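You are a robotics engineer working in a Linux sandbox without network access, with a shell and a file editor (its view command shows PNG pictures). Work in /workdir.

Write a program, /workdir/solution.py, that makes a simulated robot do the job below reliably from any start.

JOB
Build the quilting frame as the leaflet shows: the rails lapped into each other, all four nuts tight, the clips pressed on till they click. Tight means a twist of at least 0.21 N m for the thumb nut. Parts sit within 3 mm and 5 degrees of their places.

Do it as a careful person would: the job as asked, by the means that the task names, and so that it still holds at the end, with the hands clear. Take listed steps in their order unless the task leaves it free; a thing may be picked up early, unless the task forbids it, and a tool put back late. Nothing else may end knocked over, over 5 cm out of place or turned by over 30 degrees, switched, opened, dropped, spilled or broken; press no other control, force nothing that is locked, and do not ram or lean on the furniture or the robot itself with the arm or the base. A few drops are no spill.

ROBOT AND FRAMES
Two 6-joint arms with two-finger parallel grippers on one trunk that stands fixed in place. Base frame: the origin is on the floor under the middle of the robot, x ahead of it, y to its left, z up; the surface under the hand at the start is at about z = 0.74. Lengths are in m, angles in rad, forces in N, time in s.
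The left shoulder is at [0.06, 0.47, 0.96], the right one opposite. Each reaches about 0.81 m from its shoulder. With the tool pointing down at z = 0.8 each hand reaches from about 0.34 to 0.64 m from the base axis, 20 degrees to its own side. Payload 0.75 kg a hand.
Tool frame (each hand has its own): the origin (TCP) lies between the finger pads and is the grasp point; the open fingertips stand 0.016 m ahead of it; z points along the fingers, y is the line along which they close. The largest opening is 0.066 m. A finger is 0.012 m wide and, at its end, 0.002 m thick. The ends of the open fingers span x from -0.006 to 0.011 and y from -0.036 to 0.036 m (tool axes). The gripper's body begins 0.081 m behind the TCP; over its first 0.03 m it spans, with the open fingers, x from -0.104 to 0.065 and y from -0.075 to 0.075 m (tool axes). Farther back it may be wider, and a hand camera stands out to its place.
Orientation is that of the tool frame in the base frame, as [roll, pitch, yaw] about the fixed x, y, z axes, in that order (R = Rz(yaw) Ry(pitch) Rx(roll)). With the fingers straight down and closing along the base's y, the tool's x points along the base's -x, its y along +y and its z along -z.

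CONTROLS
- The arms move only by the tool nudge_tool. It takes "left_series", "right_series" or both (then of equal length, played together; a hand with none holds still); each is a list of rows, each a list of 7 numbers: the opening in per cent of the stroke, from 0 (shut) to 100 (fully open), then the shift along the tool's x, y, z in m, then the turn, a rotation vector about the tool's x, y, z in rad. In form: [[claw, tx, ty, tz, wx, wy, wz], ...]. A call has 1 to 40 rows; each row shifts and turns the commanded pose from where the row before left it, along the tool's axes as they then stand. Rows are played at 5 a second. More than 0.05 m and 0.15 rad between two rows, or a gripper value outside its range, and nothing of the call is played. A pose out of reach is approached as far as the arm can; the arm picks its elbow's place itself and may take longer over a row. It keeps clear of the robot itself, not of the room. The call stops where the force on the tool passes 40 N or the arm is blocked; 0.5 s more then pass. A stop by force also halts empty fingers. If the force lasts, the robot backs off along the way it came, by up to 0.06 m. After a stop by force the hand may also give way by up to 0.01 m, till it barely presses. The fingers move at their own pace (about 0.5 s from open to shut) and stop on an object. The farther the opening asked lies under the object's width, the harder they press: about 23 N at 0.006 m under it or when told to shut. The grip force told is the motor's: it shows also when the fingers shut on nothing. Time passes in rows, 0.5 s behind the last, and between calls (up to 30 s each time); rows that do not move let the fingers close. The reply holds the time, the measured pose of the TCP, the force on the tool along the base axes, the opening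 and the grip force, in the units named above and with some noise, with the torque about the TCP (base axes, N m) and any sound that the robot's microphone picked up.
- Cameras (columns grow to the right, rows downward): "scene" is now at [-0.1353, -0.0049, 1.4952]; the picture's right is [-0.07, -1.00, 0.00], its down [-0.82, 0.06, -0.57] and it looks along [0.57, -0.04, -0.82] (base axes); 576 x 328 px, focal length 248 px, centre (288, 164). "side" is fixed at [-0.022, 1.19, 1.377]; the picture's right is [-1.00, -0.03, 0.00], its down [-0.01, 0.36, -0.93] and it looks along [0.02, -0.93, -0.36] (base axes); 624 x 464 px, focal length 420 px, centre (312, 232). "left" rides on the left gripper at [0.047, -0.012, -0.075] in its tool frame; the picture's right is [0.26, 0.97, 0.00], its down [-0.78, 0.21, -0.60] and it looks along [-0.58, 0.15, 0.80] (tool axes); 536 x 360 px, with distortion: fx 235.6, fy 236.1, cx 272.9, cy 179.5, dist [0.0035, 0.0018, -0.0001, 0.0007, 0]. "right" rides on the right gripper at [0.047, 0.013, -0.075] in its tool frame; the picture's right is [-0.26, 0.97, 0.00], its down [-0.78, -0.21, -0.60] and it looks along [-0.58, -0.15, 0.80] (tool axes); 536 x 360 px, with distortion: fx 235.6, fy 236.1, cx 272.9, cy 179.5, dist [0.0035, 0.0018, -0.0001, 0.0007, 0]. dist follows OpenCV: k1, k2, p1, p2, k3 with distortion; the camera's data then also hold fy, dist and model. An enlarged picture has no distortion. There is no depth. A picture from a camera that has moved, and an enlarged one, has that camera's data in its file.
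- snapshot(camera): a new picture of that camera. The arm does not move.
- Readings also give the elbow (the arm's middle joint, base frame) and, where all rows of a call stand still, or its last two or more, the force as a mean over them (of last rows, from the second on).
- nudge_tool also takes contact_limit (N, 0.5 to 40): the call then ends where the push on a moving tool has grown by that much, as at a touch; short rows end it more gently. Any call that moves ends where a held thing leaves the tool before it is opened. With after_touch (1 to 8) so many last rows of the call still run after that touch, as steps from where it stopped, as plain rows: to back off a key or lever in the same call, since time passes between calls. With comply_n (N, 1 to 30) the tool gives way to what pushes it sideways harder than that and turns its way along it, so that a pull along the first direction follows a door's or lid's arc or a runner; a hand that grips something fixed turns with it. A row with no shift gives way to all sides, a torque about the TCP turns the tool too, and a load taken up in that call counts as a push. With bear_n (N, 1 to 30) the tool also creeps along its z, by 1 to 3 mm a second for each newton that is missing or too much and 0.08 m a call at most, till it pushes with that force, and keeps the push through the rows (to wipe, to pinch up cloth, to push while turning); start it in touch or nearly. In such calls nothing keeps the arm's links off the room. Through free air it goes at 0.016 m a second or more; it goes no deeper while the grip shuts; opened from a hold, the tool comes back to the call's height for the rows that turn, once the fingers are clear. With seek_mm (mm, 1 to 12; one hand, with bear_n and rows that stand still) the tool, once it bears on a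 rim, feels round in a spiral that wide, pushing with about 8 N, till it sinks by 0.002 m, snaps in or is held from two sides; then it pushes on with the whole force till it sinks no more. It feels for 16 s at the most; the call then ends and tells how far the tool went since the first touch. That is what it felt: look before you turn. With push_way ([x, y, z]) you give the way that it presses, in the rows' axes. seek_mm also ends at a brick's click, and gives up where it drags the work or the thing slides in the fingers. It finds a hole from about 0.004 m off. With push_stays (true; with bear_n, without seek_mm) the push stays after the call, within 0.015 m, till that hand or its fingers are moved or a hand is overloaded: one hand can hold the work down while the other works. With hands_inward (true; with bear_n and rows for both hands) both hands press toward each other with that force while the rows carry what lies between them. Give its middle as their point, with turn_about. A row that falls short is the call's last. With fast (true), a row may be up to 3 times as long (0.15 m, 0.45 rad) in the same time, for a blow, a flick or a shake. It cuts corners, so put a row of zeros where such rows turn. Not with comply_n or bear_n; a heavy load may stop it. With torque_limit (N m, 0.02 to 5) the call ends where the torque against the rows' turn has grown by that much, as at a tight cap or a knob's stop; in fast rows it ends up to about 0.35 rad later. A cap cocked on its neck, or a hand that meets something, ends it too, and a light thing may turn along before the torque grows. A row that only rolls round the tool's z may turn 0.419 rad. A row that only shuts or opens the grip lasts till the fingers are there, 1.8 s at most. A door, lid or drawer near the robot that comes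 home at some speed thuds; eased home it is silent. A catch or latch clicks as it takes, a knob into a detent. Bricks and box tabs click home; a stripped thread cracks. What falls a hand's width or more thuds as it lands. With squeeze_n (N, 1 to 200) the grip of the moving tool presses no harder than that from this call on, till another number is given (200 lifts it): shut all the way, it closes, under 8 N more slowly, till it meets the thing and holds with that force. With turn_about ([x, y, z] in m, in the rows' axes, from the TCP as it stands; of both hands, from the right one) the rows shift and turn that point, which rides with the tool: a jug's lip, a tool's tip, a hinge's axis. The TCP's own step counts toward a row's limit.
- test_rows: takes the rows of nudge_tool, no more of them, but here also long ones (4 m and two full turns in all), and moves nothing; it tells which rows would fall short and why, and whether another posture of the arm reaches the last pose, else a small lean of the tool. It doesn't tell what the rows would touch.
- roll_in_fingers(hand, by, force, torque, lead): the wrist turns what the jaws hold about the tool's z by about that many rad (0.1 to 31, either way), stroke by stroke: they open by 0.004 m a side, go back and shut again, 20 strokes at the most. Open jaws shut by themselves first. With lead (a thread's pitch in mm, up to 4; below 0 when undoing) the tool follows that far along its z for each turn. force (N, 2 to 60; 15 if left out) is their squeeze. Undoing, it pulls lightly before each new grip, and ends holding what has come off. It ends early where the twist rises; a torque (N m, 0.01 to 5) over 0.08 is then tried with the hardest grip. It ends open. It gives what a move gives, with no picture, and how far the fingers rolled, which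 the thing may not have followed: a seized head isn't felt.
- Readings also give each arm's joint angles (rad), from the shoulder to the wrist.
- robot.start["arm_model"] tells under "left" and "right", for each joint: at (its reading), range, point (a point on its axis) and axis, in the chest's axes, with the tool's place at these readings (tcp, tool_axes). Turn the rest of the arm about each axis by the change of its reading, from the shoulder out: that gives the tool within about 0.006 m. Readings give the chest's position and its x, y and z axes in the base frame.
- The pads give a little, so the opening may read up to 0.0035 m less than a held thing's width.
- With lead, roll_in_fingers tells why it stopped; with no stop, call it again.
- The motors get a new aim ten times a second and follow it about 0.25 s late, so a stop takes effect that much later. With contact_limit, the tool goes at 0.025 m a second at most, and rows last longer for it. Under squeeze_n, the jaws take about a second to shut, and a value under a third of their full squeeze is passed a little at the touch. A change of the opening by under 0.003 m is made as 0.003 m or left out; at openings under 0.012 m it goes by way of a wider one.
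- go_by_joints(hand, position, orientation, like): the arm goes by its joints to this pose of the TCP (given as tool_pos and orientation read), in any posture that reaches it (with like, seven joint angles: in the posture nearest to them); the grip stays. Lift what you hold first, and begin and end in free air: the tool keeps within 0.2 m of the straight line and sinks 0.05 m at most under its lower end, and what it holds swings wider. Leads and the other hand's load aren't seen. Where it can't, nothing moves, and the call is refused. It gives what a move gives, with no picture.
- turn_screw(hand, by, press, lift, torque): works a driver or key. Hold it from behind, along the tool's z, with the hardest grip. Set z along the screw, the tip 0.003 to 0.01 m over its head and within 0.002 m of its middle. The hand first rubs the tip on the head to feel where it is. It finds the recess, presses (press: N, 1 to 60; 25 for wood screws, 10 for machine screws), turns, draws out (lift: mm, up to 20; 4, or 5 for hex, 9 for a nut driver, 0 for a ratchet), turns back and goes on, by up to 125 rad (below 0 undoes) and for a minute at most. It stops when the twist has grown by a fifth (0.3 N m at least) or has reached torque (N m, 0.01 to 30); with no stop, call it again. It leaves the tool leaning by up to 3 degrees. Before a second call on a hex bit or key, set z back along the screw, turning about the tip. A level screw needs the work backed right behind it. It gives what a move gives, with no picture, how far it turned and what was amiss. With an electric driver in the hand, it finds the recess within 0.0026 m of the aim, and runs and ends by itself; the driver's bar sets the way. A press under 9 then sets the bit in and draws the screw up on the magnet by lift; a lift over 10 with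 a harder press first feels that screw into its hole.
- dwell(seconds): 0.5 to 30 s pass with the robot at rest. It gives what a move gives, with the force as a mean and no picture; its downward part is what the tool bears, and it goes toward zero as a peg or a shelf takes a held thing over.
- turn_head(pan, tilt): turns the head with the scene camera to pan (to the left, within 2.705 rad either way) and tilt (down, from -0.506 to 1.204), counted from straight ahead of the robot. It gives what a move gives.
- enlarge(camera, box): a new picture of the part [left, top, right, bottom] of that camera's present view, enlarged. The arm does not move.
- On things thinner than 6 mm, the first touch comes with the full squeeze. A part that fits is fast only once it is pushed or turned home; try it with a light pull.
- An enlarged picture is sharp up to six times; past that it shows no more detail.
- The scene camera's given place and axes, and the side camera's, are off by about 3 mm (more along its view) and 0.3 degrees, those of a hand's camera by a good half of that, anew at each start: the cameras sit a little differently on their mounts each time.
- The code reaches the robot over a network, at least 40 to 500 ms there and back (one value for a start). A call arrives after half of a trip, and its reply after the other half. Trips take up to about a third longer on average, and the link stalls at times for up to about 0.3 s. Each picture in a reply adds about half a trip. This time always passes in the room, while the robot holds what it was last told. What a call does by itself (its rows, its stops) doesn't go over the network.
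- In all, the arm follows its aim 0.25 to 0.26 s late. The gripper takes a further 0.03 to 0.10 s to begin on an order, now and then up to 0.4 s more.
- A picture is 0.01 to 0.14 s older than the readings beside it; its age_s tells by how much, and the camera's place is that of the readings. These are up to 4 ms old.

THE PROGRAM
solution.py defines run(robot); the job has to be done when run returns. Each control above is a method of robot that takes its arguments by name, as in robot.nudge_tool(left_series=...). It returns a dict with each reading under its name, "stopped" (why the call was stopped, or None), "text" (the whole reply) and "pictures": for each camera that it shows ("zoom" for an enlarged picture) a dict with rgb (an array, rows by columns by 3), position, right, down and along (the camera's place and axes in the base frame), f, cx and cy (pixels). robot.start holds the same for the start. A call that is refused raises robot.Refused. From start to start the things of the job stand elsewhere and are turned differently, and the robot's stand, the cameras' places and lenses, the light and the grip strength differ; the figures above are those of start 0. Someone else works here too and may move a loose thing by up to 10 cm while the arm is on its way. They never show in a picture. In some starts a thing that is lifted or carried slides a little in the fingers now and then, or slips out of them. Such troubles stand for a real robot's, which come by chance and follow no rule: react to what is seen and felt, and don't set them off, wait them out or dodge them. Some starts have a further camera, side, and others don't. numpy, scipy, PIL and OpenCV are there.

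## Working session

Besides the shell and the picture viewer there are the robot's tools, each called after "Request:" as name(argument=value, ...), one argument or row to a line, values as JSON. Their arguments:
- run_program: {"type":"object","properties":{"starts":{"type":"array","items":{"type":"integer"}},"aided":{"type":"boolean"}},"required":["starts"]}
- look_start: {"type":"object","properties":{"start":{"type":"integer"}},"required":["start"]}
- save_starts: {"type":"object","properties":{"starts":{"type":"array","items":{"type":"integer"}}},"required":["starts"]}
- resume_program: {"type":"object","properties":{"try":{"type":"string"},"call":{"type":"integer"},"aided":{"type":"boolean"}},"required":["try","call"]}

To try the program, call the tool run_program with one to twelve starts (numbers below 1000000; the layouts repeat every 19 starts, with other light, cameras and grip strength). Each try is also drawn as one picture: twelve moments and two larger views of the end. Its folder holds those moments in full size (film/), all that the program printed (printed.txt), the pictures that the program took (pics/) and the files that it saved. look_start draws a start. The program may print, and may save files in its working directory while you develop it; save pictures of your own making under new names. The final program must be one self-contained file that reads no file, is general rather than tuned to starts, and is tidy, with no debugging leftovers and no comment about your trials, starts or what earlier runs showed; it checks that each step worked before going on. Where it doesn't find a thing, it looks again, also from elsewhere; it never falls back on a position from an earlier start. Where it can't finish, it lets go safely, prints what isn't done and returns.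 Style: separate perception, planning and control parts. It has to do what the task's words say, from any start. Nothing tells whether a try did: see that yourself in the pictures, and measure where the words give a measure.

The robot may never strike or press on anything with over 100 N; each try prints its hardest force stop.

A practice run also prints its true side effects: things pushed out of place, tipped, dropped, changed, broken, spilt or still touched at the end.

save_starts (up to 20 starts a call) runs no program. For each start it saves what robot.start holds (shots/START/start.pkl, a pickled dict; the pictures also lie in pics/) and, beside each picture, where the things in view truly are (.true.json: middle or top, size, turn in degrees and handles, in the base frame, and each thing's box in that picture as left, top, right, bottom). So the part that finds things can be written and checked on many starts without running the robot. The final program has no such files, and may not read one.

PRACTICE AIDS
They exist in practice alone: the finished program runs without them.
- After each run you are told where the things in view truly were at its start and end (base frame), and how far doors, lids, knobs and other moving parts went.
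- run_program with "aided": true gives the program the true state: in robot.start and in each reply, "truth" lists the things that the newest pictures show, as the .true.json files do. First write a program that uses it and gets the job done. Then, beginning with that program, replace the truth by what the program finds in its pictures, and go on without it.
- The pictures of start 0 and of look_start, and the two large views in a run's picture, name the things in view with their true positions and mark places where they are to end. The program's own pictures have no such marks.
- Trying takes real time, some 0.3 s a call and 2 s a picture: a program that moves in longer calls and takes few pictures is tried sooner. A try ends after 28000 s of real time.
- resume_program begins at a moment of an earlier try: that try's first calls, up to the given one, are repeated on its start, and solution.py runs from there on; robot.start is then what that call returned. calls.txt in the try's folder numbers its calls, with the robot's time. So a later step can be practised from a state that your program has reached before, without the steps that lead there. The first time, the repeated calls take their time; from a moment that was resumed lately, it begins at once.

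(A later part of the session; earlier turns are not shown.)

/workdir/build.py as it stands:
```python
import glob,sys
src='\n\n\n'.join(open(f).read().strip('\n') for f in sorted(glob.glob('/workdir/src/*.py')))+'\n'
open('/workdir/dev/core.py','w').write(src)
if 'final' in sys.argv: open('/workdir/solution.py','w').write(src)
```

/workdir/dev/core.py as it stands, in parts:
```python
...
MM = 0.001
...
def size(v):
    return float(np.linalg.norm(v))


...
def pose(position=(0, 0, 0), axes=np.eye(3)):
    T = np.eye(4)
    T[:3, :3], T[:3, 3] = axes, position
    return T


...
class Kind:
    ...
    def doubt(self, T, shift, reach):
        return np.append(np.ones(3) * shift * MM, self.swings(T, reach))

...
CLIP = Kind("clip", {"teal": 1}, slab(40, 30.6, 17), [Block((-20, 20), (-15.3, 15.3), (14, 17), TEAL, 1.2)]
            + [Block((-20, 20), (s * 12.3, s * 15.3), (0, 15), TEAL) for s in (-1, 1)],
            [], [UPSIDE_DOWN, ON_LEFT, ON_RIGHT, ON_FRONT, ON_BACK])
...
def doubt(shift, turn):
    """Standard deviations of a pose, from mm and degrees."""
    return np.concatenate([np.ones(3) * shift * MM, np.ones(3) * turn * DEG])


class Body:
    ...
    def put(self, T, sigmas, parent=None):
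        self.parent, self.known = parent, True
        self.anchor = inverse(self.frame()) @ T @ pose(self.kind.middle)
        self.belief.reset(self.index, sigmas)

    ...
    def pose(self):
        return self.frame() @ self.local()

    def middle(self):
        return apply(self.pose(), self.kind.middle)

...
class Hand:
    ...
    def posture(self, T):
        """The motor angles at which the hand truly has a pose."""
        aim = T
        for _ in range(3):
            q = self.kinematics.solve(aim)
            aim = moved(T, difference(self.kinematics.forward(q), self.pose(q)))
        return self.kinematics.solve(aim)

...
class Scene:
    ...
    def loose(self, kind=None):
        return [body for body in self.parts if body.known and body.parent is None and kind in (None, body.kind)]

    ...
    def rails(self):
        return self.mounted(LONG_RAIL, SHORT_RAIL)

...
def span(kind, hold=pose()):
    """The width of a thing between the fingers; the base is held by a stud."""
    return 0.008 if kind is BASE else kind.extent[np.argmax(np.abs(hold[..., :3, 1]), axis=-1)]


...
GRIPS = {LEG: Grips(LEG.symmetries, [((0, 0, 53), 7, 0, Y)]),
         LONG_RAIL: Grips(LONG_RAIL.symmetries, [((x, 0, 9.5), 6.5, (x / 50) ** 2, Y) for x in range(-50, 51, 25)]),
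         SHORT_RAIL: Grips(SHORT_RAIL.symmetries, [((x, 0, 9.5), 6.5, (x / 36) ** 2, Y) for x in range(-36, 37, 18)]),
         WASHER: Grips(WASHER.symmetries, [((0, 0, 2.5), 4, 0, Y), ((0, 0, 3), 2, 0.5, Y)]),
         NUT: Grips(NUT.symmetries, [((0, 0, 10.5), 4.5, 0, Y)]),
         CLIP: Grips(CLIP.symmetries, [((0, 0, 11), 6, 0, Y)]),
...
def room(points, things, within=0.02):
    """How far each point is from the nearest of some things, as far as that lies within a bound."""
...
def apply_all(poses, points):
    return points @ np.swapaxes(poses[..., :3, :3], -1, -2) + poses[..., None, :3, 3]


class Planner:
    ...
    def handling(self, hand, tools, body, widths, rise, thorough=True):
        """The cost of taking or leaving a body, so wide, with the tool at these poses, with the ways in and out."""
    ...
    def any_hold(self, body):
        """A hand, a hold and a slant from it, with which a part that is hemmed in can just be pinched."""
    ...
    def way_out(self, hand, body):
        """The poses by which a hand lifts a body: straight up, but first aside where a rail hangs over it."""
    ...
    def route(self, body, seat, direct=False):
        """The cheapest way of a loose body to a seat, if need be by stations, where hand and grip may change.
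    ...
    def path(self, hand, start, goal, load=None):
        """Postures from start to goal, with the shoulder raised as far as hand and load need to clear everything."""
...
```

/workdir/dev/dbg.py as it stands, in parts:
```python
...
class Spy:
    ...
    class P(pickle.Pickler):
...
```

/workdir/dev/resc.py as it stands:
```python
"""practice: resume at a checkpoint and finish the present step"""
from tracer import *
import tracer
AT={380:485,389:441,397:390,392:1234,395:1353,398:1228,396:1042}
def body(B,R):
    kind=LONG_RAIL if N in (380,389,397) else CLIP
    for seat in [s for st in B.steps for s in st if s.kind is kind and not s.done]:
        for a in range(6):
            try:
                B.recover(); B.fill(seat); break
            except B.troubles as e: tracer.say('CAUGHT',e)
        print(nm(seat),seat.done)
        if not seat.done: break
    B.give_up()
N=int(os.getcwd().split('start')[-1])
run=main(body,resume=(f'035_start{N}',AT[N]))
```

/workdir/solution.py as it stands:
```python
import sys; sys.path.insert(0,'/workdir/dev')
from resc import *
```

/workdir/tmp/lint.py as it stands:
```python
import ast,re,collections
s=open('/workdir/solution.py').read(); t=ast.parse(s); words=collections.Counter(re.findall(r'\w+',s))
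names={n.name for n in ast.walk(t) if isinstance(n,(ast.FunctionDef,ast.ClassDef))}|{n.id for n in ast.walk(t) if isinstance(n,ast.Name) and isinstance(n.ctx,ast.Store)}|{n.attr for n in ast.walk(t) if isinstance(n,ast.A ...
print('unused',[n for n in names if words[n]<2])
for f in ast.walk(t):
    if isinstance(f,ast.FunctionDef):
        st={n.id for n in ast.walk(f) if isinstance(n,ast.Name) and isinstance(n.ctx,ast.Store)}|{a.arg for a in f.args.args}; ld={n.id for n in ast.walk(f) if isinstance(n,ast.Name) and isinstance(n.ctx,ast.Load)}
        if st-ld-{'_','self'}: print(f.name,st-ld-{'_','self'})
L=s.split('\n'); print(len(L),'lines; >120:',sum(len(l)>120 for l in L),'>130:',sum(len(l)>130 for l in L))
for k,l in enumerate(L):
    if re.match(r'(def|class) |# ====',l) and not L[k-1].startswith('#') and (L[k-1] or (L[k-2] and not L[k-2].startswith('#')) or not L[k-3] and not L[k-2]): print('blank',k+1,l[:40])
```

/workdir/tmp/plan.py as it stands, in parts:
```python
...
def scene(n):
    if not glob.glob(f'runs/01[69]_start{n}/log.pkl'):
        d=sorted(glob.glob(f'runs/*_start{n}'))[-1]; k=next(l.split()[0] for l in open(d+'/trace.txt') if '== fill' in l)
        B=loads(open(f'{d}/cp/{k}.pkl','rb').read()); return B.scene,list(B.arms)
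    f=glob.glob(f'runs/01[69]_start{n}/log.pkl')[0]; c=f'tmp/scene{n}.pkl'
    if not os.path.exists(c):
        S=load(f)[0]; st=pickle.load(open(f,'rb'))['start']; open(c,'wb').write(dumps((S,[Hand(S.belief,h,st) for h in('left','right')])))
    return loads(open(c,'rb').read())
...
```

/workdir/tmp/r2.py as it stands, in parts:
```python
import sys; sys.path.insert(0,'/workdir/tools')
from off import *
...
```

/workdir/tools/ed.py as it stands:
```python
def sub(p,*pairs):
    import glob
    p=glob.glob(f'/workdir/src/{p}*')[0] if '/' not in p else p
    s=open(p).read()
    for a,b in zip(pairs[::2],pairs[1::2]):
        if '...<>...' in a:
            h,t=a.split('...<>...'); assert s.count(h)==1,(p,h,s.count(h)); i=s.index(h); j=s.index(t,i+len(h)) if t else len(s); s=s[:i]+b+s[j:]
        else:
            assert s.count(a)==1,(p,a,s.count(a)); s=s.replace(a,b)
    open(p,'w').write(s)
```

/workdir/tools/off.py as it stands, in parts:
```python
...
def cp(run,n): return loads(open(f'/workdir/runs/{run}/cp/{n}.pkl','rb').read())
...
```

```bash
cd /workdir && awk '$1>=1080 && $1<=1101' runs/039_start396/moves.txt | cut -c1-135; ls runs/039_start396/ov | awk -F. '$1>"1080" && $1<"1101"' | tr '\n' ' '; cat tools/mont.py | head -12; python3 - <<'E'
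import cv2,glob,numpy as np
fs=[f for f in sorted(glob.glob('/workdir/runs/039_start396/ov/*')) if '1076'<=f.split('/')[-1][:4]<='1099']
print(fs); ims=[cv2.resize(cv2.imread(f),(536,360)) for f in fs[-2:]]
cv2.imwrite('/workdir/tmp/a.png',np.hstack(ims))
E
```

```text
1081 1732 l rows1  p[0.3543, 0.0526, 0.8035] F[0.5, -0.4, 1.3] T[0.11, 0.03, -0.02] w0.045 g0.0 
1082 1734 l rows2  p[0.3543, 0.0527, 0.8035] F[-0.3, 1.0, -2.0] T[-0.12, -0.03, 0.03] w0.045 g0.1 
1083 1736 l rows6  p[0.3542, 0.0523, 0.7793] F[-0.7, 0.9, 1.0] T[0.06, 0.04, -0.04] w0.045 g0.1 
1084 1737 l rows2  p[0.3564, 0.0492, 0.7796] F[-2.3, 3.4, 1.3] T[-0.12, -0.04, 0.03] w0.045 g0.0 
1085 1738 l rows2  p[0.3553, 0.0505, 0.7796] F[3.7, -5.1, -0.9] T[0.03, 0.1, 0.0] w0.045 g0.1 
1086 1739 l rows2  p[0.357, 0.0525, 0.7794] F[3.1, -3.9, -0.2] T[0.09, 0.03, 0.01] w0.0304 g24.7 
1087 1740 l rows2  p[0.3572, 0.053, 0.7838] F[1.3, -1.3, -2.7] T[-0.07, -0.09, -0.01] w0.0304 g24.1 
1088 1744 l rows15  p[0.3556, 0.0578, 0.8431] F[3.4, -4.8, -13.4] T[0.02, -0.12, 0.03] w0.0302 g24.0 
1091 1747 l rows2  p[0.3562, 0.058, 0.8466] F[-2.3, 2.8, -4.9] T[-0.02, 0.06, -0.03] w0.0302 g23.5 
1092 1749 l rows9  p[0.3554, 0.0623, 0.8622] F[4.0, -5.1, -14.2] T[0.04, -0.14, 0.09] w0.0302 g23.8 
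1094 1753 l rows37  p[0.3845, 0.1138, 0.8534] F[-2.1, 7.1, -1.5] T[0.13, 0.0, -0.07] w0.0298 g24.0 ['stopped in row 11 (left hand): the
1097 1756 l rows2  p[0.3849, 0.1136, 0.8536] F[0.0, -0.9, -4.9] T[-0.08, -0.15, 0.0] w0.0298 g24.2 
1098 1759 l rows9  p[0.3809, 0.1128, 0.8752] F[2.1, -4.5, -11.5] T[-0.15, -0.05, -0.11] w0.0298 g23.7 
1100 1765 l rows34  p[0.4709, 0.3762, 0.9491] F[-0.6, -0.4, -0.5] T[-0.06, -0.02, 0.05] w0.0 g18.6 ['heard: thud, thud, thud, thud', 's
1080l.jpg 1089l.jpg import sys
from PIL import Image, ImageDraw
# usage: mont.py out cols scale files...
out=sys.argv[1]; cols=int(sys.argv[2]); sc=float(sys.argv[3]); fs=sys.argv[4:]
ims=[Image.open(f).convert('RGB') for f in fs]
ims=[i.resize((int(i.width*sc),int(i.height*sc)),Image.LANCZOS) for i in ims]
w=max(i.width for i in ims); h=max(i.height for i in ims)
rows=(len(ims)+cols-1)//cols
M=Image.new('RGB',(w*cols,h*rows))
d=ImageDraw.Draw(M)
for k,i in enumerate(ims):
    M.paste(i,((k%cols)*w,(k//cols)*h))
['/workdir/runs/039_start396/ov/1076l.jpg', '/workdir/runs/039_start396/ov/1078l.jpg', '/workdir/runs/039_start396/ov/1080l.jpg', '/workdir/runs/039_start396/ov/1089l.jpg']
```

View /workdir/tmp/a.png

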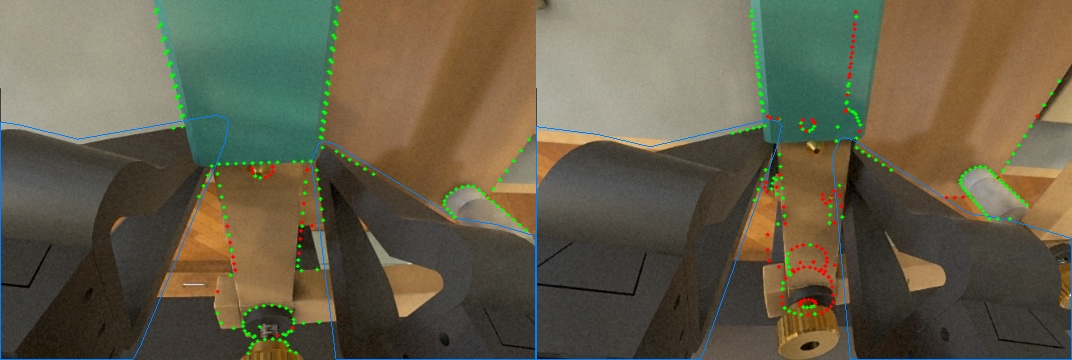

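```bash
cd /workdir; cat > /tmp/e.py <<'E'
import sys; sys.path.insert(0,'/workdir/tools')
from ed import sub
sub('50_','''        return np.where(((wanted - free).max(axis=-1) > 0.011) | (jam > 3) | impaled, np.inf, 5 * lack ** 2 + 3 * jam)
''','''        throat = apply_all(tools, np.linspace(-Z * 0.015, -Z * 0.08, 8))
        astride = room(throat, [rail for rail in self.scene.rails() if rail is not body]).min(axis=-1) < MM
        barred = ((wanted - free).max(axis=-1) > 0.011) | (jam > 3) | impaled | astride
        return np.where(barred, np.inf, 5 * lack ** 2 + 3 * jam)
''')
E
python3 /tmp/e.py; python3 build.py
cat > tmp/r3.py <<'E'
import sys; sys.path.insert(0,'/workdir/tools')
from off import *
print(sorted(int(f.split('/')[-1][:-4]) for f in glob.glob('/workdir/runs/039_start396/cp/*')))
B=cp('039_start396',1057) if os.path.exists('/workdir/runs/039_start396/cp/1057.pkl') else cp('039_start396',1053); P=B.planner
b=min(B.scene.loose(CLIP),key=lambda b:size(b.middle()-B.base.middle())); print(b.middle(),b.pose()[2,:3])
seat=[s for s in B.steps[5] if not s.done][0]
for c in B.scene.loose(CLIP): print('route',P.route(c,seat)[0])
try:
    hand,hold,sl=P.any_hold(b); T=b.pose()@hold@sl; print(hand.name,T[:3,2],P.handling(hand,T[None],b,span(CLIP,hold),.04))
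    hand.q=hand.posture(T); hand.width=span(CLIP,hold); b.put(b.pose(),doubt(1,1),hand); print('   out',[((W-hand.pose())[:3,3]*1e3).round() for W in P.way_out(hand,b)])
except Trouble as e: print(e)
E
python3 tmp/r3.py; python3 tmp/r2.py 2>&1 | cut -c1-170 | grep -v meet | head -16
```

```text
[1042, 1053, 1057, 1089, 1095, 1101, 1111, 1175, 1187, 1255, 1264]
[0.36 0.05 0.77] [ 0. -0. -1.]
route 0.028383540154294833
route 15.410318972458205
left [-0.18 -0.85 -0.5 ] [8.61]
   out [array([15., 72., 48.]), array([15., 72., 85.])]
380:485 long rail left tip [-29.52   0.11   8.69] slant [-0.48  0.    0.  ] z [ 0.71  0.06 -0.71] cost [1.16] 0s
   out [array([ 0.,  0., 35.])]
389:441 long rail left tip [-26.54   2.44   4.59] slant [19.83  0.    0.  ] z [ 0.55  0.3  -0.78] cost [0.58] 1s
   out [array([ 0.,  0., 35.])]
397:390 long rail left tip [ 8.67 -0.07 11.89] slant [11.66  0.    0.  ] z [ 0.25  0.   -0.97] cost [0.05] 0s
   out [array([ 0.,  0., 35.])]
392:1236 clip left tip [-1.15  0.03  7.71] slant [ -6.05   0.   -12.72] z [ 0.17  0.22 -0.96] cost [4.25] 1s
   out [array([0., 0., 6.]), array([ 0.,  0., 85.])]
392:1236 the washer can't be got at [ 0.48 -0.03  0.76]
395:1354 clip right tip [-0.03  7.14 12.86] slant [-4.14  0.   12.3 ] z [ 0.23 -0.2  -0.95] cost [4.32] 1s
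   out [array([0., 0., 6.]), array([ 0.,  0., 85.])]
398:1228 clip left tip [ 4.69 -0.13  6.05] slant [-21.1    0.    -0.76] z [-0.31 -0.52 -0.8 ] cost [2.94] 1s
   out [array([ 0.,  0., 35.])]
None [array([ 0.62,  0.3 ,  1.6 , -0.81,  1.76,  2.12]), array([-0.6 ,  0.28,  1.64,  0.75,  1.71, -2.07])]
```

```bash
cd /workdir; python3 build.py final; python3 tmp/lint.py; cat > tmp/r4.py <<'E'
import sys; sys.path.insert(0,'/workdir/tools')
from off import *
B=cp('039_start396',1053); rails=B.scene.rails()
for st in B.steps:
    m=1
    for seat in st:
        tools=(B.base.pose()@seat.place@GRIPS[seat.kind].poses).reshape(-1,4,4)
        m=min(m,room(apply_all(tools,np.linspace(-Z*.015,-Z*.08,8)),[r for r in rails if r is not seat.body]).min())
    print(seat.kind.name,round(m*1e3,1))
E
python3 tmp/r4.py; (time timeout 550 python3 tmp/smoke.py 2 0.02 4) 2>&1 | grep -v fingers\ | tail -8
```

```text
unused ['run']
2432 lines; >120: 0 >130: 0
leg -7.9
long rail 20.0
short rail 11.7
washer -1.0
thumb nut 20.0
clip 12.7
Trying again, as the thumb nut isn't seen where it should be.
Trying again, as the clip has swung in the fingers.
The frame is built. The nuts took 0.38, 0.38, 0.38, 0.38 N m; 4 clips were heard to click.

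real	1m20.262s
user	1m55.886s
sys	0m0.653s
```

```bash
cd /workdir && cp solution.py tmp/solution_v3.py && rm -rf tmp/src_040 && cp -r src tmp/src_040; df -h /workdir | tail -1; free -m | head -2
```

```text
/dev/vda        252G   21G   61G  25% /
               total        used        free      shared  buff/cache   available
Mem:            3984         393        3391          13         495        3591
```

Request:
run_program(
  starts=[570,571,572,574,577,579,581,582,584,585,586,588],
)

```text
start 570: the program ran to its end; ended at 2611 s after 1747 calls; force stops 0; side effects: none; picture: runs/040_start570/film.png
truly, at the start (base frame, m): frame base middle [0.5, -0.099, 0.797], turned -17.0 degrees; long rail middle [0.536, 0.098, 0.757], turned 4.0 degrees; short rail middle [0.528, 0.206, 0.757], turned 4.0 degrees; long rail middle [0.532, 0.152, 0.757], turned 4.0 degrees; short rail middle [0.524, 0.26, 0.757], turned 4.0 degrees; turned leg middle [0.594, -0.307, 0.778], turned 92.0 degrees; washer middle [0.463, -0.319, 0.757], turned -90.0 degrees; turned leg middle [0.6, -0.36, 0.778], turned 92.0 degrees; washer middle [0.463, -0.373, 0.757], turned -90.0 degrees; turned leg middle [0.628, -0.423, 0.778], turned 120.0 degrees; washer middle [0.463, -0.427, 0.757], turned -90.0 degrees; turned leg middle [0.587, -0.504, 0.778], turned 117.0 degrees; washer middle [0.463, -0.481, 0.757], turned -90.0 degrees; thumb nut middle [0.517, -0.318, 0.756], turned -76.0 degrees; quilt clip middle [0.369, -0.292, 0.756], turned 112.0 degrees; thumb nut middle [0.538, -0.373, 0.756], turned -90.0 degrees
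truly, at the end (base frame, m): frame base middle [0.411, -0.111, 0.797], turned -9.0 degrees; long rail middle [0.399, -0.185, 0.829], turned -9.0 degrees; short rail middle [0.302, -0.094, 0.829], turned -99.0 degrees; long rail middle [0.422, -0.036, 0.829], turned -9.0 degrees; short rail middle [0.52, -0.127, 0.829], turned -99.0 degrees; turned leg middle [0.314, -0.02, 0.79], turned 110.0 degrees; washer middle [0.532, -0.053, 0.838], turned -130.0 degrees; turned leg middle [0.291, -0.168, 0.79], turned 134.0 degrees; washer middle [0.508, -0.202, 0.838], turned -110.0 degrees; turned leg middle [0.532, -0.053, 0.79], turned 117.0 degrees; washer middle [0.291, -0.167, 0.838], turned -48.0 degrees; turned leg middle [0.508, -0.202, 0.79], turned 145.0 degrees; washer middle [0.314, -0.019, 0.838], turned 1.0 degrees; thumb nut middle [0.314, -0.02, 0.849], turned -60.0 degrees; quilt clip middle [0.52, -0.127, 0.83], turned 81.0 degrees; thumb nut middle [0.508, -0.202, 0.849], turned -79.0 degrees
Trying again, as the leg isn't seen where it should be.
The frame is built. The nuts took 0.39, 0.38, 0.39, 0.37 N m; 4 clips were heard to click.

start 571: the program ran to its end; ended at 4843 s after 2374 calls; force stops 0; side effects: none; picture: runs/040_start571/film.png
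truly, at the start (base frame, m): frame base middle [0.429, -0.016, 0.797], turned 2.0 degrees; long rail middle [0.42, 0.212, 0.757], turned -1.0 degrees; short rail middle [0.378, 0.32, 0.757], turned 0.0 degrees; long rail middle [0.378, 0.266, 0.757], turned 0.0 degrees; short rail middle [0.318, 0.405, 0.757], turned 162.0 degrees; turned leg middle [0.512, -0.219, 0.778], turned -90.0 degrees; washer middle [0.362, -0.219, 0.757], turned -90.0 degrees; turned leg middle [0.512, -0.273, 0.778], turned -90.0 degrees; washer middle [0.362, -0.273, 0.757], turned -90.0 degrees; turned leg middle [0.512, -0.327, 0.778], turned -90.0 degrees; washer middle [0.362, -0.327, 0.757], turned -90.0 degrees; turned leg middle [0.512, -0.406, 0.778], turned -120.0 degrees; washer middle [0.362, -0.381, 0.757], turned -90.0 degrees; thumb nut middle [0.437, -0.219, 0.756], turned -90.0 degrees; quilt clip middle [0.308, -0.199, 0.756], turned -143.0 degrees; thumb nut middle [0.437, -0.273, 0.756], turned -90.0 degrees
truly, at the end (base frame, m): frame base middle [0.355, -0.02, 0.797], turned -2.0 degrees; long rail middle [0.352, -0.095, 0.829], turned -1.0 degrees; short rail middle [0.464, -0.023, 0.829], turned 88.0 degrees; long rail middle [0.357, 0.055, 0.829], turned -2.0 degrees; short rail middle [0.245, -0.017, 0.829], turned -92.0 degrees; turned leg middle [0.467, 0.052, 0.79], turned -110.0 degrees; turned leg middle [0.463, -0.098, 0.79], turned -74.0 degrees; washer middle [0.247, 0.057, 0.838], turned -123.0 degrees; turned leg middle [0.247, 0.057, 0.79], turned -33.0 degrees; washer middle [0.463, -0.099, 0.838], turned 0.0 degrees; turned leg middle [0.243, -0.092, 0.79], turned -43.0 degrees; washer middle [0.243, -0.092, 0.838], turned -40.0 degrees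; thumb nut middle [0.467, 0.051, 0.849], turned -32.0 degrees; quilt clip middle [0.194, -0.099, 0.755], turned -176.0 degrees; thumb nut middle [0.247, 0.058, 0.849], turned -15.0 degrees; quilt clip middle [0.352, -0.095, 0.831], turned -1.0 degrees
Trying again, as the long rail has left the fingers.
Trying again, as the fingers didn't close on the short rail.
Trying again, as the clip has left the fingers.
Trying again, as the clip isn't seen from nearby.
Trying again, as no clip can be brought to its place.
Trying again, as the clip isn't seen from nearby.
Trying again, as the clip isn't seen from nearby.
Trying again, as no clip can be brought to its place.
Trying again, as the clip isn't seen from nearby.
Trying again, as the clip isn't seen from nearby.
Trying again, as no clip can be brought to its place.
Trying again, as the clip isn't seen from nearby.
Trying again, as the clip isn't seen from nearby.
Trying again, as no clip can be brought to its place.
Trying again, as no clip can be brought to its place.
Trying again, as the clip isn't seen from nearby.
Trying again, as the clip isn't seen from nearby.
Stopped, as the clip isn't seen from nearby.
Not done: 1 x clip.

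start 572: the program ran to its end; ended at 2392 s after 1645 calls; force stops 0; side effects: none; picture: runs/040_start572/film.png
truly, at the start (base frame, m): frame base middle [0.476, -0.001, 0.797], turned -159.0 degrees; long rail middle [0.447, 0.205, 0.757], turned -1.0 degrees; short rail middle [0.449, 0.313, 0.757], turned -1.0 degrees; long rail middle [0.409, 0.255, 0.757], turned -180.0 degrees; short rail middle [0.449, 0.367, 0.757], turned -1.0 degrees; turned leg middle [0.593, -0.219, 0.778], turned 131.0 degrees; washer middle [0.412, -0.219, 0.757], turned -90.0 degrees; turned leg middle [0.562, -0.273, 0.778], turned -90.0 degrees; washer middle [0.412, -0.273, 0.757], turned -90.0 degrees; turned leg middle [0.562, -0.327, 0.778], turned -90.0 degrees; washer middle [0.412, -0.327, 0.757], turned -90.0 degrees; turned leg middle [0.592, -0.386, 0.778], turned -59.0 degrees; washer middle [0.412, -0.381, 0.757], turned -90.0 degrees; thumb nut middle [0.487, -0.219, 0.756], turned -90.0 degrees; quilt clip middle [0.337, -0.219, 0.756], turned 0.0 degrees; thumb nut middle [0.515, -0.265, 0.756], turned -104.0 degrees
truly, at the end (base frame, m): frame base middle [0.371, -0.061, 0.797], turned -171.0 degrees; long rail middle [0.36, 0.013, 0.829], turned 10.0 degrees; short rail middle [0.48, -0.043, 0.829], turned 99.0 degrees; long rail middle [0.383, -0.135, 0.829], turned 10.0 degrees; short rail middle [0.263, -0.08, 0.829], turned -81.0 degrees; turned leg middle [0.467, 0.031, 0.79], turned 119.0 degrees; washer middle [0.468, 0.031, 0.838], turned -120.0 degrees; turned leg middle [0.276, -0.154, 0.79], turned -62.0 degrees; washer middle [0.492, -0.117, 0.838], turned -131.0 degrees; turned leg middle [0.492, -0.117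, 0.79], turned -73.0 degrees; washer middle [0.251, -0.005, 0.838], turned -45.0 degrees; turned leg middle [0.251, -0.005, 0.79], turned 2.0 degrees; washer middle [0.275, -0.153, 0.838], turned -63.0 degrees; thumb nut middle [0.492, -0.117, 0.849], turned -87.0 degrees; quilt clip middle [0.263, -0.08, 0.83], turned -81.0 degrees; thumb nut middle [0.468, 0.031, 0.849], turned -128.0 degrees
Trying again, as the leg isn't seen where it should be.
The frame is built. The nuts took 0.37, 0.37, 0.42, 0.36 N m; 4 clips were heard to click.

start 574: the program ran to its end; ended at 3113 s after 1960 calls; force stops 0; side effects: none; picture: runs/040_start574/film.png
truly, at the start (base frame, m): frame base middle [0.543, 0.01, 0.797], turned -171.0 degrees; long rail middle [0.555, 0.206, 0.757], turned -12.0 degrees; short rail middle [0.578, 0.312, 0.757], turned -12.0 degrees; long rail middle [0.566, 0.259, 0.757], turned -12.0 degrees; short rail middle [0.589, 0.365, 0.757], turned -12.0 degrees; turned leg middle [0.648, -0.227, 0.778], turned 30.0 degrees; washer middle [0.512, -0.219, 0.757], turned -90.0 degrees; turned leg middle [0.662, -0.273, 0.778], turned -90.0 degrees; washer middle [0.512, -0.273, 0.757], turned -90.0 degrees; turned leg middle [0.632, -0.328, 0.778], turned -44.0 degrees; washer middle [0.512, -0.327, 0.757], turned -90.0 degrees; turned leg middle [0.625, -0.385, 0.778], turned 98.0 degrees; washer middle [0.512, -0.381, 0.757], turned -90.0 degrees; thumb nut middle [0.594, -0.205, 0.756], turned -163.0 degrees; quilt clip middle [0.437, -0.219, 0.756], turned 0.0 degrees; thumb nut middle [0.587, -0.273, 0.756], turned -90.0 degrees
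truly, at the end (base frame, m): frame base middle [0.447, -0.082, 0.797], turned -178.0 degrees; long rail middle [0.445, -0.007, 0.829], turned 2.0 degrees; short rail middle [0.337, -0.085, 0.829], turned -88.0 degrees; long rail middle [0.45, -0.157, 0.829], turned -178.0 degrees; short rail middle [0.557, -0.078, 0.829], turned -88.0 degrees; turned leg middle [0.555, -0.004, 0.79], turned 113.0 degrees; washer middle [0.555, -0.004, 0.838], turned -127.0 degrees; turned leg middle [0.335, -0.01, 0.79], turned -81.0 degrees; washer middle [0.559, -0.154, 0.838], turned -127.0 degrees; turned leg middle [0.34, -0.16, 0.79], turned -56.0 degrees; washer middle [0.335, -0.009, 0.838], turned -50.0 degrees; turned leg middle [0.559, -0.154, 0.79], turned 118.0 degrees; washer middle [0.339, -0.159, 0.838], turned -48.0 degrees; thumb nut middle [0.555, -0.004, 0.849], turned 167.0 degrees; quilt clip middle [0.45, -0.157, 0.831], turned -178.0 degrees; thumb nut middle [0.559, -0.154, 0.849], turned -86.0 degrees
The frame is built. The nuts took 0.37, 0.35, 0.44, 0.40 N m; 4 clips were heard to click.

start 577: the program ran to its end; ended at 2776 s after 1730 calls; force stops 0; side effects: none; picture: runs/040_start577/film.png
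truly, at the start (base frame, m): frame base middle [0.395, -0.081, 0.797], turned 5.0 degrees; long rail middle [0.407, 0.162, 0.757], turned -9.0 degrees; short rail middle [0.425, 0.268, 0.757], turned -9.0 degrees; long rail middle [0.416, 0.215, 0.757], turned -9.0 degrees; short rail middle [0.434, 0.322, 0.757], turned -9.0 degrees; turned leg middle [0.514, -0.261, 0.778], turned -93.0 degrees; washer middle [0.364, -0.252, 0.757], turned -93.0 degrees; turned leg middle [0.511, -0.314, 0.778], turned -93.0 degrees; washer middle [0.361, -0.306, 0.757], turned -93.0 degrees; turned leg middle [0.534, -0.378, 0.778], turned 49.0 degrees; washer middle [0.358, -0.36, 0.757], turned -93.0 degrees; turned leg middle [0.456, -0.41, 0.778], turned -82.0 degrees; washer middle [0.354, -0.413, 0.757], turned -93.0 degrees; thumb nut middle [0.439, -0.256, 0.756], turned -93.0 degrees; quilt clip middle [0.274, -0.247, 0.756], turned -62.0 degrees; thumb nut middle [0.436, -0.31, 0.756], turned -93.0 degrees
truly, at the end (base frame, m): frame base middle [0.395, -0.082, 0.797], turned 7.0 degrees; long rail middle [0.387, -0.007, 0.829], turned 7.0 degrees; short rail middle [0.504, -0.069, 0.829], turned -84.0 degrees; long rail middle [0.403, -0.156, 0.829], turned -173.0 degrees; short rail middle [0.286, -0.094, 0.829], turned 96.0 degrees; turned leg middle [0.496, 0.005, 0.79], turned -121.0 degrees; washer middle [0.496, 0.005, 0.838], turned -160.0 degrees; turned leg middle [0.513, -0.144, 0.79], turned -77.0 degrees; washer middle [0.513, -0.143, 0.838], turned -165.0 degrees; turned leg middle [0.295, -0.169, 0.79], turned 79.0 degrees; washer middle [0.277, -0.019, 0.838], turned -47.0 degrees; turned leg middle [0.278, -0.02, 0.79], turned -25.0 degrees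; washer middle [0.294, -0.169, 0.838], turned -75.0 degrees; thumb nut middle [0.496, 0.006, 0.849], turned -121.0 degrees; quilt clip middle [0.403, -0.156, 0.831], turned -173.0 degrees; thumb nut middle [0.513, -0.143, 0.849], turned -58.0 degrees
Trying again, as the leg isn't seen where it should be.
The frame is built. The nuts took 0.36, 0.37, 0.38, 0.34 N m; 4 clips were heard to click.

start 579: the program ran to its end; ended at 2596 s after 1699 calls; force stops 0; side effects: none; picture: runs/040_start579/film.png
truly, at the start (base frame, m): frame base middle [0.452, -0.075, 0.797], turned -4.0 degrees; long rail middle [0.43, 0.123, 0.757], turned -14.0 degrees; short rail middle [0.455, 0.228, 0.757], turned -14.0 degrees; long rail middle [0.468, 0.174, 0.757], turned 163.0 degrees; short rail middle [0.468, 0.281, 0.757], turned -14.0 degrees; turned leg middle [0.536, -0.298, 0.778], turned -125.0 degrees; washer middle [0.413, -0.319, 0.757], turned -90.0 degrees; turned leg middle [0.563, -0.373, 0.778], turned -90.0 degrees; washer middle [0.413, -0.373, 0.757], turned -90.0 degrees; turned leg middle [0.563, -0.427, 0.778], turned -90.0 degrees; washer middle [0.413, -0.427, 0.757], turned -90.0 degrees; turned leg middle [0.563, -0.481, 0.778], turned -90.0 degrees; washer middle [0.413, -0.481, 0.757], turned -90.0 degrees; thumb nut middle [0.488, -0.319, 0.756], turned -90.0 degrees; quilt clip middle [0.338, -0.319, 0.756], turned 0.0 degrees; thumb nut middle [0.488, -0.373, 0.756], turned -90.0 degrees
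truly, at the end (base frame, m): frame base middle [0.375, -0.069, 0.797], turned 9.0 degrees; long rail middle [0.363, 0.005, 0.829], turned 9.0 degrees; short rail middle [0.483, -0.053, 0.829], turned -81.0 degrees; long rail middle [0.387, -0.144, 0.829], turned 9.0 degrees; short rail middle [0.266, -0.086, 0.829], turned -81.0 degrees; turned leg middle [0.278, -0.16, 0.79], turned -85.0 degrees; washer middle [0.472, 0.022, 0.838], turned -135.0 degrees; turned leg middle [0.255, -0.012, 0.79], turned -45.0 degrees; washer middle [0.496, -0.126, 0.838], turned -130.0 degrees; turned leg middle [0.495, -0.127, 0.79], turned -64.0 degrees; washer middle [0.278, -0.16, 0.838], turned -43.0 degrees; turned leg middle [0.472, 0.022, 0.79], turned -73.0 degrees; washer middle [0.255, -0.012, 0.838], turned -20.0 degrees; thumb nut middle [0.472, 0.022, 0.849], turned -18.0 degrees; quilt clip middle [0.363, 0.005, 0.831], turned -171.0 degrees; thumb nut middle [0.255, -0.012, 0.849], turned -39.0 degrees
The frame is built. The nuts took 0.35, 0.35, 0.36, 0.35 N m; 4 clips were heard to click.

start 581: the program ran to its end; ended at 3445 s after 2162 calls; force stops 0; side effects: none; picture: runs/040_start581/film.png
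truly, at the start (base frame, m): frame base middle [0.459, -0.006, 0.797], turned -80.0 degrees; long rail middle [0.445, 0.203, 0.757], turned 1.0 degrees; short rail middle [0.401, 0.324, 0.757], turned -1.0 degrees; long rail middle [0.511, 0.265, 0.757], turned 180.0 degrees; short rail middle [0.497, 0.389, 0.757], turned -2.0 degrees; turned leg middle [0.534, -0.254, 0.778], turned 174.0 degrees; washer middle [0.412, -0.219, 0.757], turned -90.0 degrees; turned leg middle [0.585, -0.271, 0.778], turned -150.0 degrees; washer middle [0.412, -0.273, 0.757], turned -90.0 degrees; turned leg middle [0.562, -0.327, 0.778], turned -90.0 degrees; washer middle [0.412, -0.327, 0.757], turned -90.0 degrees; turned leg middle [0.572, -0.399, 0.778], turned 136.0 degrees; washer middle [0.412, -0.381, 0.757], turned -90.0 degrees; thumb nut middle [0.591, -0.222, 0.756], turned 94.0 degrees; quilt clip middle [0.337, -0.219, 0.756], turned 0.0 degrees; thumb nut middle [0.487, -0.273, 0.756], turned -90.0 degrees
truly, at the end (base frame, m): frame base middle [0.338, -0.038, 0.797], turned -87.0 degrees; long rail middle [0.263, -0.041, 0.829], turned -87.0 degrees; short rail middle [0.343, -0.148, 0.829], turned -177.0 degrees; long rail middle [0.413, -0.034, 0.829], turned 93.0 degrees; short rail middle [0.333, 0.072, 0.829], turned 3.0 degrees; turned leg middle [0.419, -0.144, 0.79], turned -159.0 degrees; washer middle [0.269, -0.152, 0.838], turned 121.0 degrees; turned leg middle [0.269, -0.151, 0.79], turned -104.0 degrees; washer middle [0.408, 0.076, 0.838], turned -127.0 degrees; turned leg middle [0.408, 0.075, 0.79], turned -107.0 degrees; washer middle [0.259, 0.068, 0.838], turned -139.0 degrees; turned leg middle [0.258, 0.068, 0.79], turned -125.0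 degrees; washer middle [0.419, -0.144, 0.838], turned -59.0 degrees; thumb nut middle [0.408, 0.075, 0.849], turned 130.0 degrees; quilt clip middle [0.263, -0.041, 0.831], turned -87.0 degrees; thumb nut middle [0.419, -0.144, 0.849], turned -80.0 degrees
Trying again, as the leg isn't seen from nearby.
Trying again, as the leg isn't seen from nearby.
Trying again, as the leg isn't seen from nearby.
Trying again, as the leg isn't seen from nearby.
Trying again, as the leg isn't seen from nearby.
Trying again, as the leg isn't seen from nearby.
Trying again, as the leg isn't seen from nearby.
Trying again, as the leg isn't seen from nearby.
Trying again, as the leg isn't seen from nearby.
Trying again, as the long rail isn't seen where it should be.
Trying again, as the way leads past a joint's end.
Trying again, as the way leads past a joint's end.
The frame is built. The nuts took 0.36, 0.36, 0.38, 0.34 N m; 4 clips were heard to click.

start 582: the program ran to its end; ended at 2769 s after 1885 calls; force stops 0; side effects: none; picture: runs/040_start582/film.png
truly, at the start (base frame, m): frame base middle [0.555, -0.017, 0.797], turned -81.0 degrees; long rail middle [0.503, 0.204, 0.757], turned -10.0 degrees; short rail middle [0.521, 0.31, 0.757], turned -10.0 degrees; long rail middle [0.512, 0.257, 0.757], turned -10.0 degrees; short rail middle [0.53, 0.363, 0.757], turned -10.0 degrees; turned leg middle [0.582, -0.23, 0.778], turned 59.0 degrees; washer middle [0.463, -0.219, 0.757], turned -90.0 degrees; turned leg middle [0.613, -0.273, 0.778], turned -90.0 degrees; washer middle [0.463, -0.273, 0.757], turned -90.0 degrees; turned leg middle [0.644, -0.327, 0.778], turned -90.0 degrees; washer middle [0.463, -0.327, 0.757], turned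 -90.0 degrees; turned leg middle [0.636, -0.378, 0.778], turned -28.0 degrees; washer middle [0.463, -0.381, 0.757], turned -90.0 degrees; thumb nut middle [0.538, -0.219, 0.756], turned -90.0 degrees; quilt clip middle [0.388, -0.219, 0.756], turned 0.0 degrees; thumb nut middle [0.538, -0.273, 0.756], turned -90.0 degrees
truly, at the end (base frame, m): frame base middle [0.374, -0.038, 0.797], turned -88.0 degrees; long rail middle [0.448, -0.034, 0.829], turned -88.0 degrees; short rail middle [0.369, 0.072, 0.829], turned 3.0 degrees; long rail middle [0.299, -0.041, 0.829], turned -88.0 degrees; short rail middle [0.379, -0.148, 0.829], turned -177.0 degrees; turned leg middle [0.453, -0.144, 0.79], turned 63.0 degrees; turned leg middle [0.295, 0.07, 0.79], turned -39.0 degrees; washer middle [0.295, 0.069, 0.838], turned -77.0 degrees; turned leg middle [0.303, -0.15, 0.79], turned -99.0 degrees; washer middle [0.453, -0.145, 0.838], turned -59.0 degrees; turned leg middle [0.445, 0.076, 0.79], turned -8.0 degrees; washer middle [0.303, -0.15, 0.838], turned -51.0 degrees; thumb nut middle [0.444, 0.075, 0.849], turned -94.0 degrees; quilt clip middle [0.299, -0.041, 0.831], turned 92.0 degrees; thumb nut middle [0.295, 0.069, 0.849], turned -24.0 degrees; quilt clip middle [0.379, -0.148, 0.83], turned 3.0 degrees
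Trying again, as the thumb nut isn't seen where it should be.
The frame is built. The nuts took 0.41, 0.35, 0.42, 0.36 N m; 4 clips were heard to click.

start 584: the program ran to its end; ended at 2704 s after 1920 calls; force stops 0; side effects: none; picture: runs/040_start584/film.png
truly, at the start (base frame, m): frame base middle [0.597, -0.114, 0.797], turned 80.0 degrees; long rail middle [0.555, 0.078, 0.757], turned -180.0 degrees; short rail middle [0.53, 0.207, 0.757], turned -1.0 degrees; long rail middle [0.529, 0.153, 0.757], turned -1.0 degrees; short rail middle [0.59, 0.288, 0.757], turned -166.0 degrees; turned leg middle [0.647, -0.325, 0.778], turned 11.0 degrees; washer middle [0.512, -0.319, 0.757], turned -90.0 degrees; turned leg middle [0.662, -0.373, 0.778], turned -90.0 degrees; washer middle [0.512, -0.373, 0.757], turned -90.0 degrees; turned leg middle [0.628, -0.42, 0.778], turned -93.0 degrees; washer middle [0.512, -0.427, 0.757], turned -90.0 degrees; turned leg middle [0.662, -0.481, 0.778], turned -90.0 degrees; washer middle [0.512, -0.481, 0.757], turned -90.0 degrees; thumb nut middle [0.577, -0.309, 0.756], turned -61.0 degrees; quilt clip middle [0.459, -0.32, 0.756], turned -84.0 degrees; thumb nut middle [0.587, -0.373, 0.756], turned -90.0 degrees
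truly, at the end (base frame, m): frame base middle [0.442, -0.106, 0.797], turned 93.0 degrees; long rail middle [0.367, -0.11, 0.829], turned 93.0 degrees; short rail middle [0.448, -0.216, 0.829], turned 3.0 degrees; long rail middle [0.517, -0.102, 0.829], turned -87.0 degrees; short rail middle [0.436, 0.004, 0.829], turned -177.0 degrees; turned leg middle [0.373, -0.219, 0.79], turned 80.0 degrees; washer middle [0.361, 0.0, 0.838], turned -48.0 degrees; turned leg middle [0.511, 0.008, 0.79], turned -83.0 degrees; washer middle [0.511, 0.008, 0.838], turned -102.0 degrees; turned leg middle [0.362, 0.0, 0.79], turned -32.0 degrees; washer middle [0.523, -0.211, 0.838], turned -79.0 degrees; turned leg middle [0.523, -0.212, 0.79], turned -59.0 degrees; washer middle [0.373, -0.22, 0.838], turned -48.0 degrees; thumb nut middle [0.511, 0.008, 0.849], turned -83.0 degrees; quilt clip middle [0.367, -0.11, 0.831], turned -87.0 degrees; thumb nut middle [0.361, 0.0, 0.849], turned -120.0 degrees
Trying again, as the short rail has left the fingers.
Trying again, as the thumb nut has left the fingers.
The frame is built. The nuts took 0.35, 0.37, 0.35, 0.34 N m; 4 clips were heard to click.

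start 585: the program ran to its end; ended at 2646 s after 2000 calls; force stops 0; side effects: none; picture: runs/040_start585/film.png
truly, at the start (base frame, m): frame base middle [0.567, -0.118, 0.797], turned -5.0 degrees; long rail middle [0.593, 0.077, 0.757], turned 1.0 degrees; short rail middle [0.632, 0.275, 0.757], turned 108.0 degrees; long rail middle [0.541, 0.148, 0.757], turned 1.0 degrees; short rail middle [0.458, 0.273, 0.757], turned -157.0 degrees; turned leg middle [0.656, -0.303, 0.778], turned -151.0 degrees; washer middle [0.512, -0.319, 0.757], turned -90.0 degrees; turned leg middle [0.646, -0.375, 0.778], turned -9.0 degrees; washer middle [0.512, -0.373, 0.757], turned -90.0 degrees; turned leg middle [0.688, -0.436, 0.778], turned 5.0 degrees; washer middle [0.513, -0.427, 0.757], turned -90.0 degrees; turned leg middle [0.611, -0.488, 0.778], turned 7.0 degrees; washer middle [0.513, -0.481, 0.757], turned -90.0 degrees; thumb nut middle [0.587, -0.319, 0.756], turned -90.0 degrees; quilt clip middle [0.438, -0.319, 0.756], turned 0.0 degrees; thumb nut middle [0.587, -0.373, 0.756], turned -90.0 degrees
truly, at the end (base frame, m): frame base middle [0.468, -0.143, 0.797], turned -8.0 degrees; long rail middle [0.459, -0.217, 0.829], turned 172.0 degrees; short rail middle [0.578, -0.158, 0.829], turned -98.0 degrees; long rail middle [0.479, -0.069, 0.829], turned -8.0 degrees; short rail middle [0.36, -0.128, 0.829], turned 82.0 degrees; turned leg middle [0.588, -0.083, 0.79], turned -169.0 degrees; washer middle [0.588, -0.084, 0.838], turned -115.0 degrees; turned leg middle [0.35, -0.202, 0.79], turned 60.0 degrees; washer middle [0.567, -0.233, 0.838], turned -82.0 degrees; turned leg middle [0.37, -0.053, 0.79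], turned 7.0 degrees; washer middle [0.349, -0.201, 0.838], turned -59.0 degrees; turned leg middle [0.567, -0.232, 0.79], turned 32.0 degrees; washer middle [0.37, -0.053, 0.838], turned -29.0 degrees; thumb nut middle [0.588, -0.084, 0.849], turned -133.0 degrees; quilt clip middle [0.36, -0.128, 0.83], turned 82.0 degrees; thumb nut middle [0.349, -0.202, 0.849], turned -68.0 degrees
The frame is built. The nuts took 0.34, 0.37, 0.35, 0.34 N m; 4 clips were heard to click.

start 586: the program ran to its end; ended at 3349 s after 1894 calls; force stops 0; side effects: none; picture: runs/040_start586/film.png
truly, at the start (base frame, m): frame base middle [0.491, 0.046, 0.797], turned 17.0 degrees; long rail middle [0.538, 0.234, 0.757], turned -3.0 degrees; short rail middle [0.542, 0.342, 0.757], turned -3.0 degrees; long rail middle [0.54, 0.288, 0.757], turned -3.0 degrees; short rail middle [0.477, 0.404, 0.757], turned 173.0 degrees; turned leg middle [0.591, -0.149, 0.778], turned -7.0 degrees; washer middle [0.462, -0.169, 0.757], turned -90.0 degrees; turned leg middle [0.612, -0.223, 0.778], turned -90.0 degrees; washer middle [0.462, -0.223, 0.757], turned -90.0 degrees; turned leg middle [0.636, -0.299, 0.778], turned -81.0 degrees; washer middle [0.462, -0.277, 0.757], turned -90.0 degrees; turned leg middle [0.591, -0.334, 0.778], turned -105.0 degrees; washer middle [0.462, -0.331, 0.757], turned -90.0 degrees; thumb nut middle [0.542, -0.157, 0.756], turned -170.0 degrees; quilt clip middle [0.365, -0.165, 0.756], turned 146.0 degrees; thumb nut middle [0.537, -0.223, 0.756], turned -90.0 degrees
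truly, at the end (base frame, m): frame base middle [0.401, -0.022, 0.797], turned 7.0 degrees; long rail middle [0.394, 0.053, 0.829], turned 7.0 degrees; short rail middle [0.51, -0.009, 0.829], turned -84.0 degrees; long rail middle [0.409, -0.096, 0.829], turned -173.0 degrees; short rail middle [0.292, -0.035, 0.829], turned 96.0 degrees; turned leg middle [0.502, 0.066, 0.79], turned -30.0 degrees; turned leg middle [0.301, -0.109, 0.79], turned -85.0 degrees; washer middle [0.519, -0.084, 0.838], turned -111.0 degrees; turned leg middle [0.52, -0.083, 0.79], turned -74.0 degrees; washer middle [0.284, 0.04, 0.838], turned -46.0 degrees; turned leg middle [0.284, 0.04, 0.79], turned -47.0 degrees; washer middle [0.301, -0.109, 0.838], turned -55.0 degrees; thumb nut middle [0.502, 0.065, 0.849], turned 150.0 degrees; quilt clip middle [0.394, 0.053, 0.831], turned 7.0 degrees; thumb nut middle [0.519, -0.084, 0.849], turned -129.0 degrees; quilt clip middle [0.292, -0.035, 0.83], turned 96.0 degrees
Trying again, as the leg isn't seen where it should be.
The frame is built. The nuts took 0.37, 0.36, 0.37, 0.37 N m; 4 clips were heard to click.

start 588: the program ran to its end; ended at 3107 s after 1996 calls; force stops 0; side effects: none; picture: runs/040_start588/film.png
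truly, at the start (base frame, m): frame base middle [0.457, -0.003, 0.797], turned 83.0 degrees; long rail middle [0.436, 0.199, 0.757], turned 3.0 degrees; short rail middle [0.432, 0.307, 0.757], turned 3.0 degrees; long rail middle [0.434, 0.253, 0.757], turned 3.0 degrees; short rail middle [0.404, 0.366, 0.757], turned 8.0 degrees; turned leg middle [0.512, -0.219, 0.778], turned -90.0 degrees; washer middle [0.362, -0.219, 0.757], turned -90.0 degrees; turned leg middle [0.512, -0.273, 0.778], turned -90.0 degrees; washer middle [0.362, -0.273, 0.757], turned -90.0 degrees; turned leg middle [0.512, -0.327, 0.778], turned -90.0 degrees; washer middle [0.362, -0.327, 0.757], turned -90.0 degrees; turned leg middle [0.512, -0.381, 0.778], turned -90.0 degrees; washer middle [0.362, -0.381, 0.757], turned -90.0 degrees; thumb nut middle [0.437, -0.219, 0.756], turned -90.0 degrees; quilt clip middle [0.305, -0.217, 0.756], turned -11.0 degrees; thumb nut middle [0.468, -0.268, 0.756], turned 35.0 degrees
truly, at the end (base frame, m): frame base middle [0.33, -0.023, 0.797], turned 98.0 degrees; long rail middle [0.404, -0.013, 0.829], turned -82.0 degrees; short rail middle [0.316, 0.086, 0.829], turned 8.0 degrees; long rail middle [0.256, -0.034, 0.829], turned -82.0 degrees; short rail middle [0.344, -0.133, 0.829], turned 8.0 degrees; turned leg middle [0.389, 0.096, 0.79], turned -115.0 degrees; washer middle [0.389, 0.096, 0.838], turned -134.0 degrees; turned leg middle [0.241, 0.076, 0.79], turned 5.0 degrees; washer middle [0.241, 0.075, 0.838], turned -115.0 degrees; turned leg middle [0.27, -0.142, 0.79], turned -54.0 degrees; washer middle [0.418, -0.122, 0.838], turned -74.0 degrees; turned leg middle [0.419, -0.122, 0.79], turned -66.0 degrees; washer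 middle [0.27, -0.142, 0.838], turned -53.0 degrees; thumb nut middle [0.241, 0.076, 0.849], turned -60.0 degrees; quilt clip middle [0.344, -0.133, 0.83], turned -173.0 degrees; thumb nut middle [0.389, 0.096, 0.849], turned 8.0 degrees
Trying again, as the leg isn't seen where it should be.
Trying again, as the leg isn't seen where it should be.
Trying again, as the short rail doesn't go down.
Trying again, as the short rail doesn't go down.
Trying again, as the short rail doesn't go down.
Trying again, as the short rail doesn't go down.
The frame is built. The nuts took 0.37, 0.37, 0.35, 0.36 N m; 4 clips were heard to click.
```

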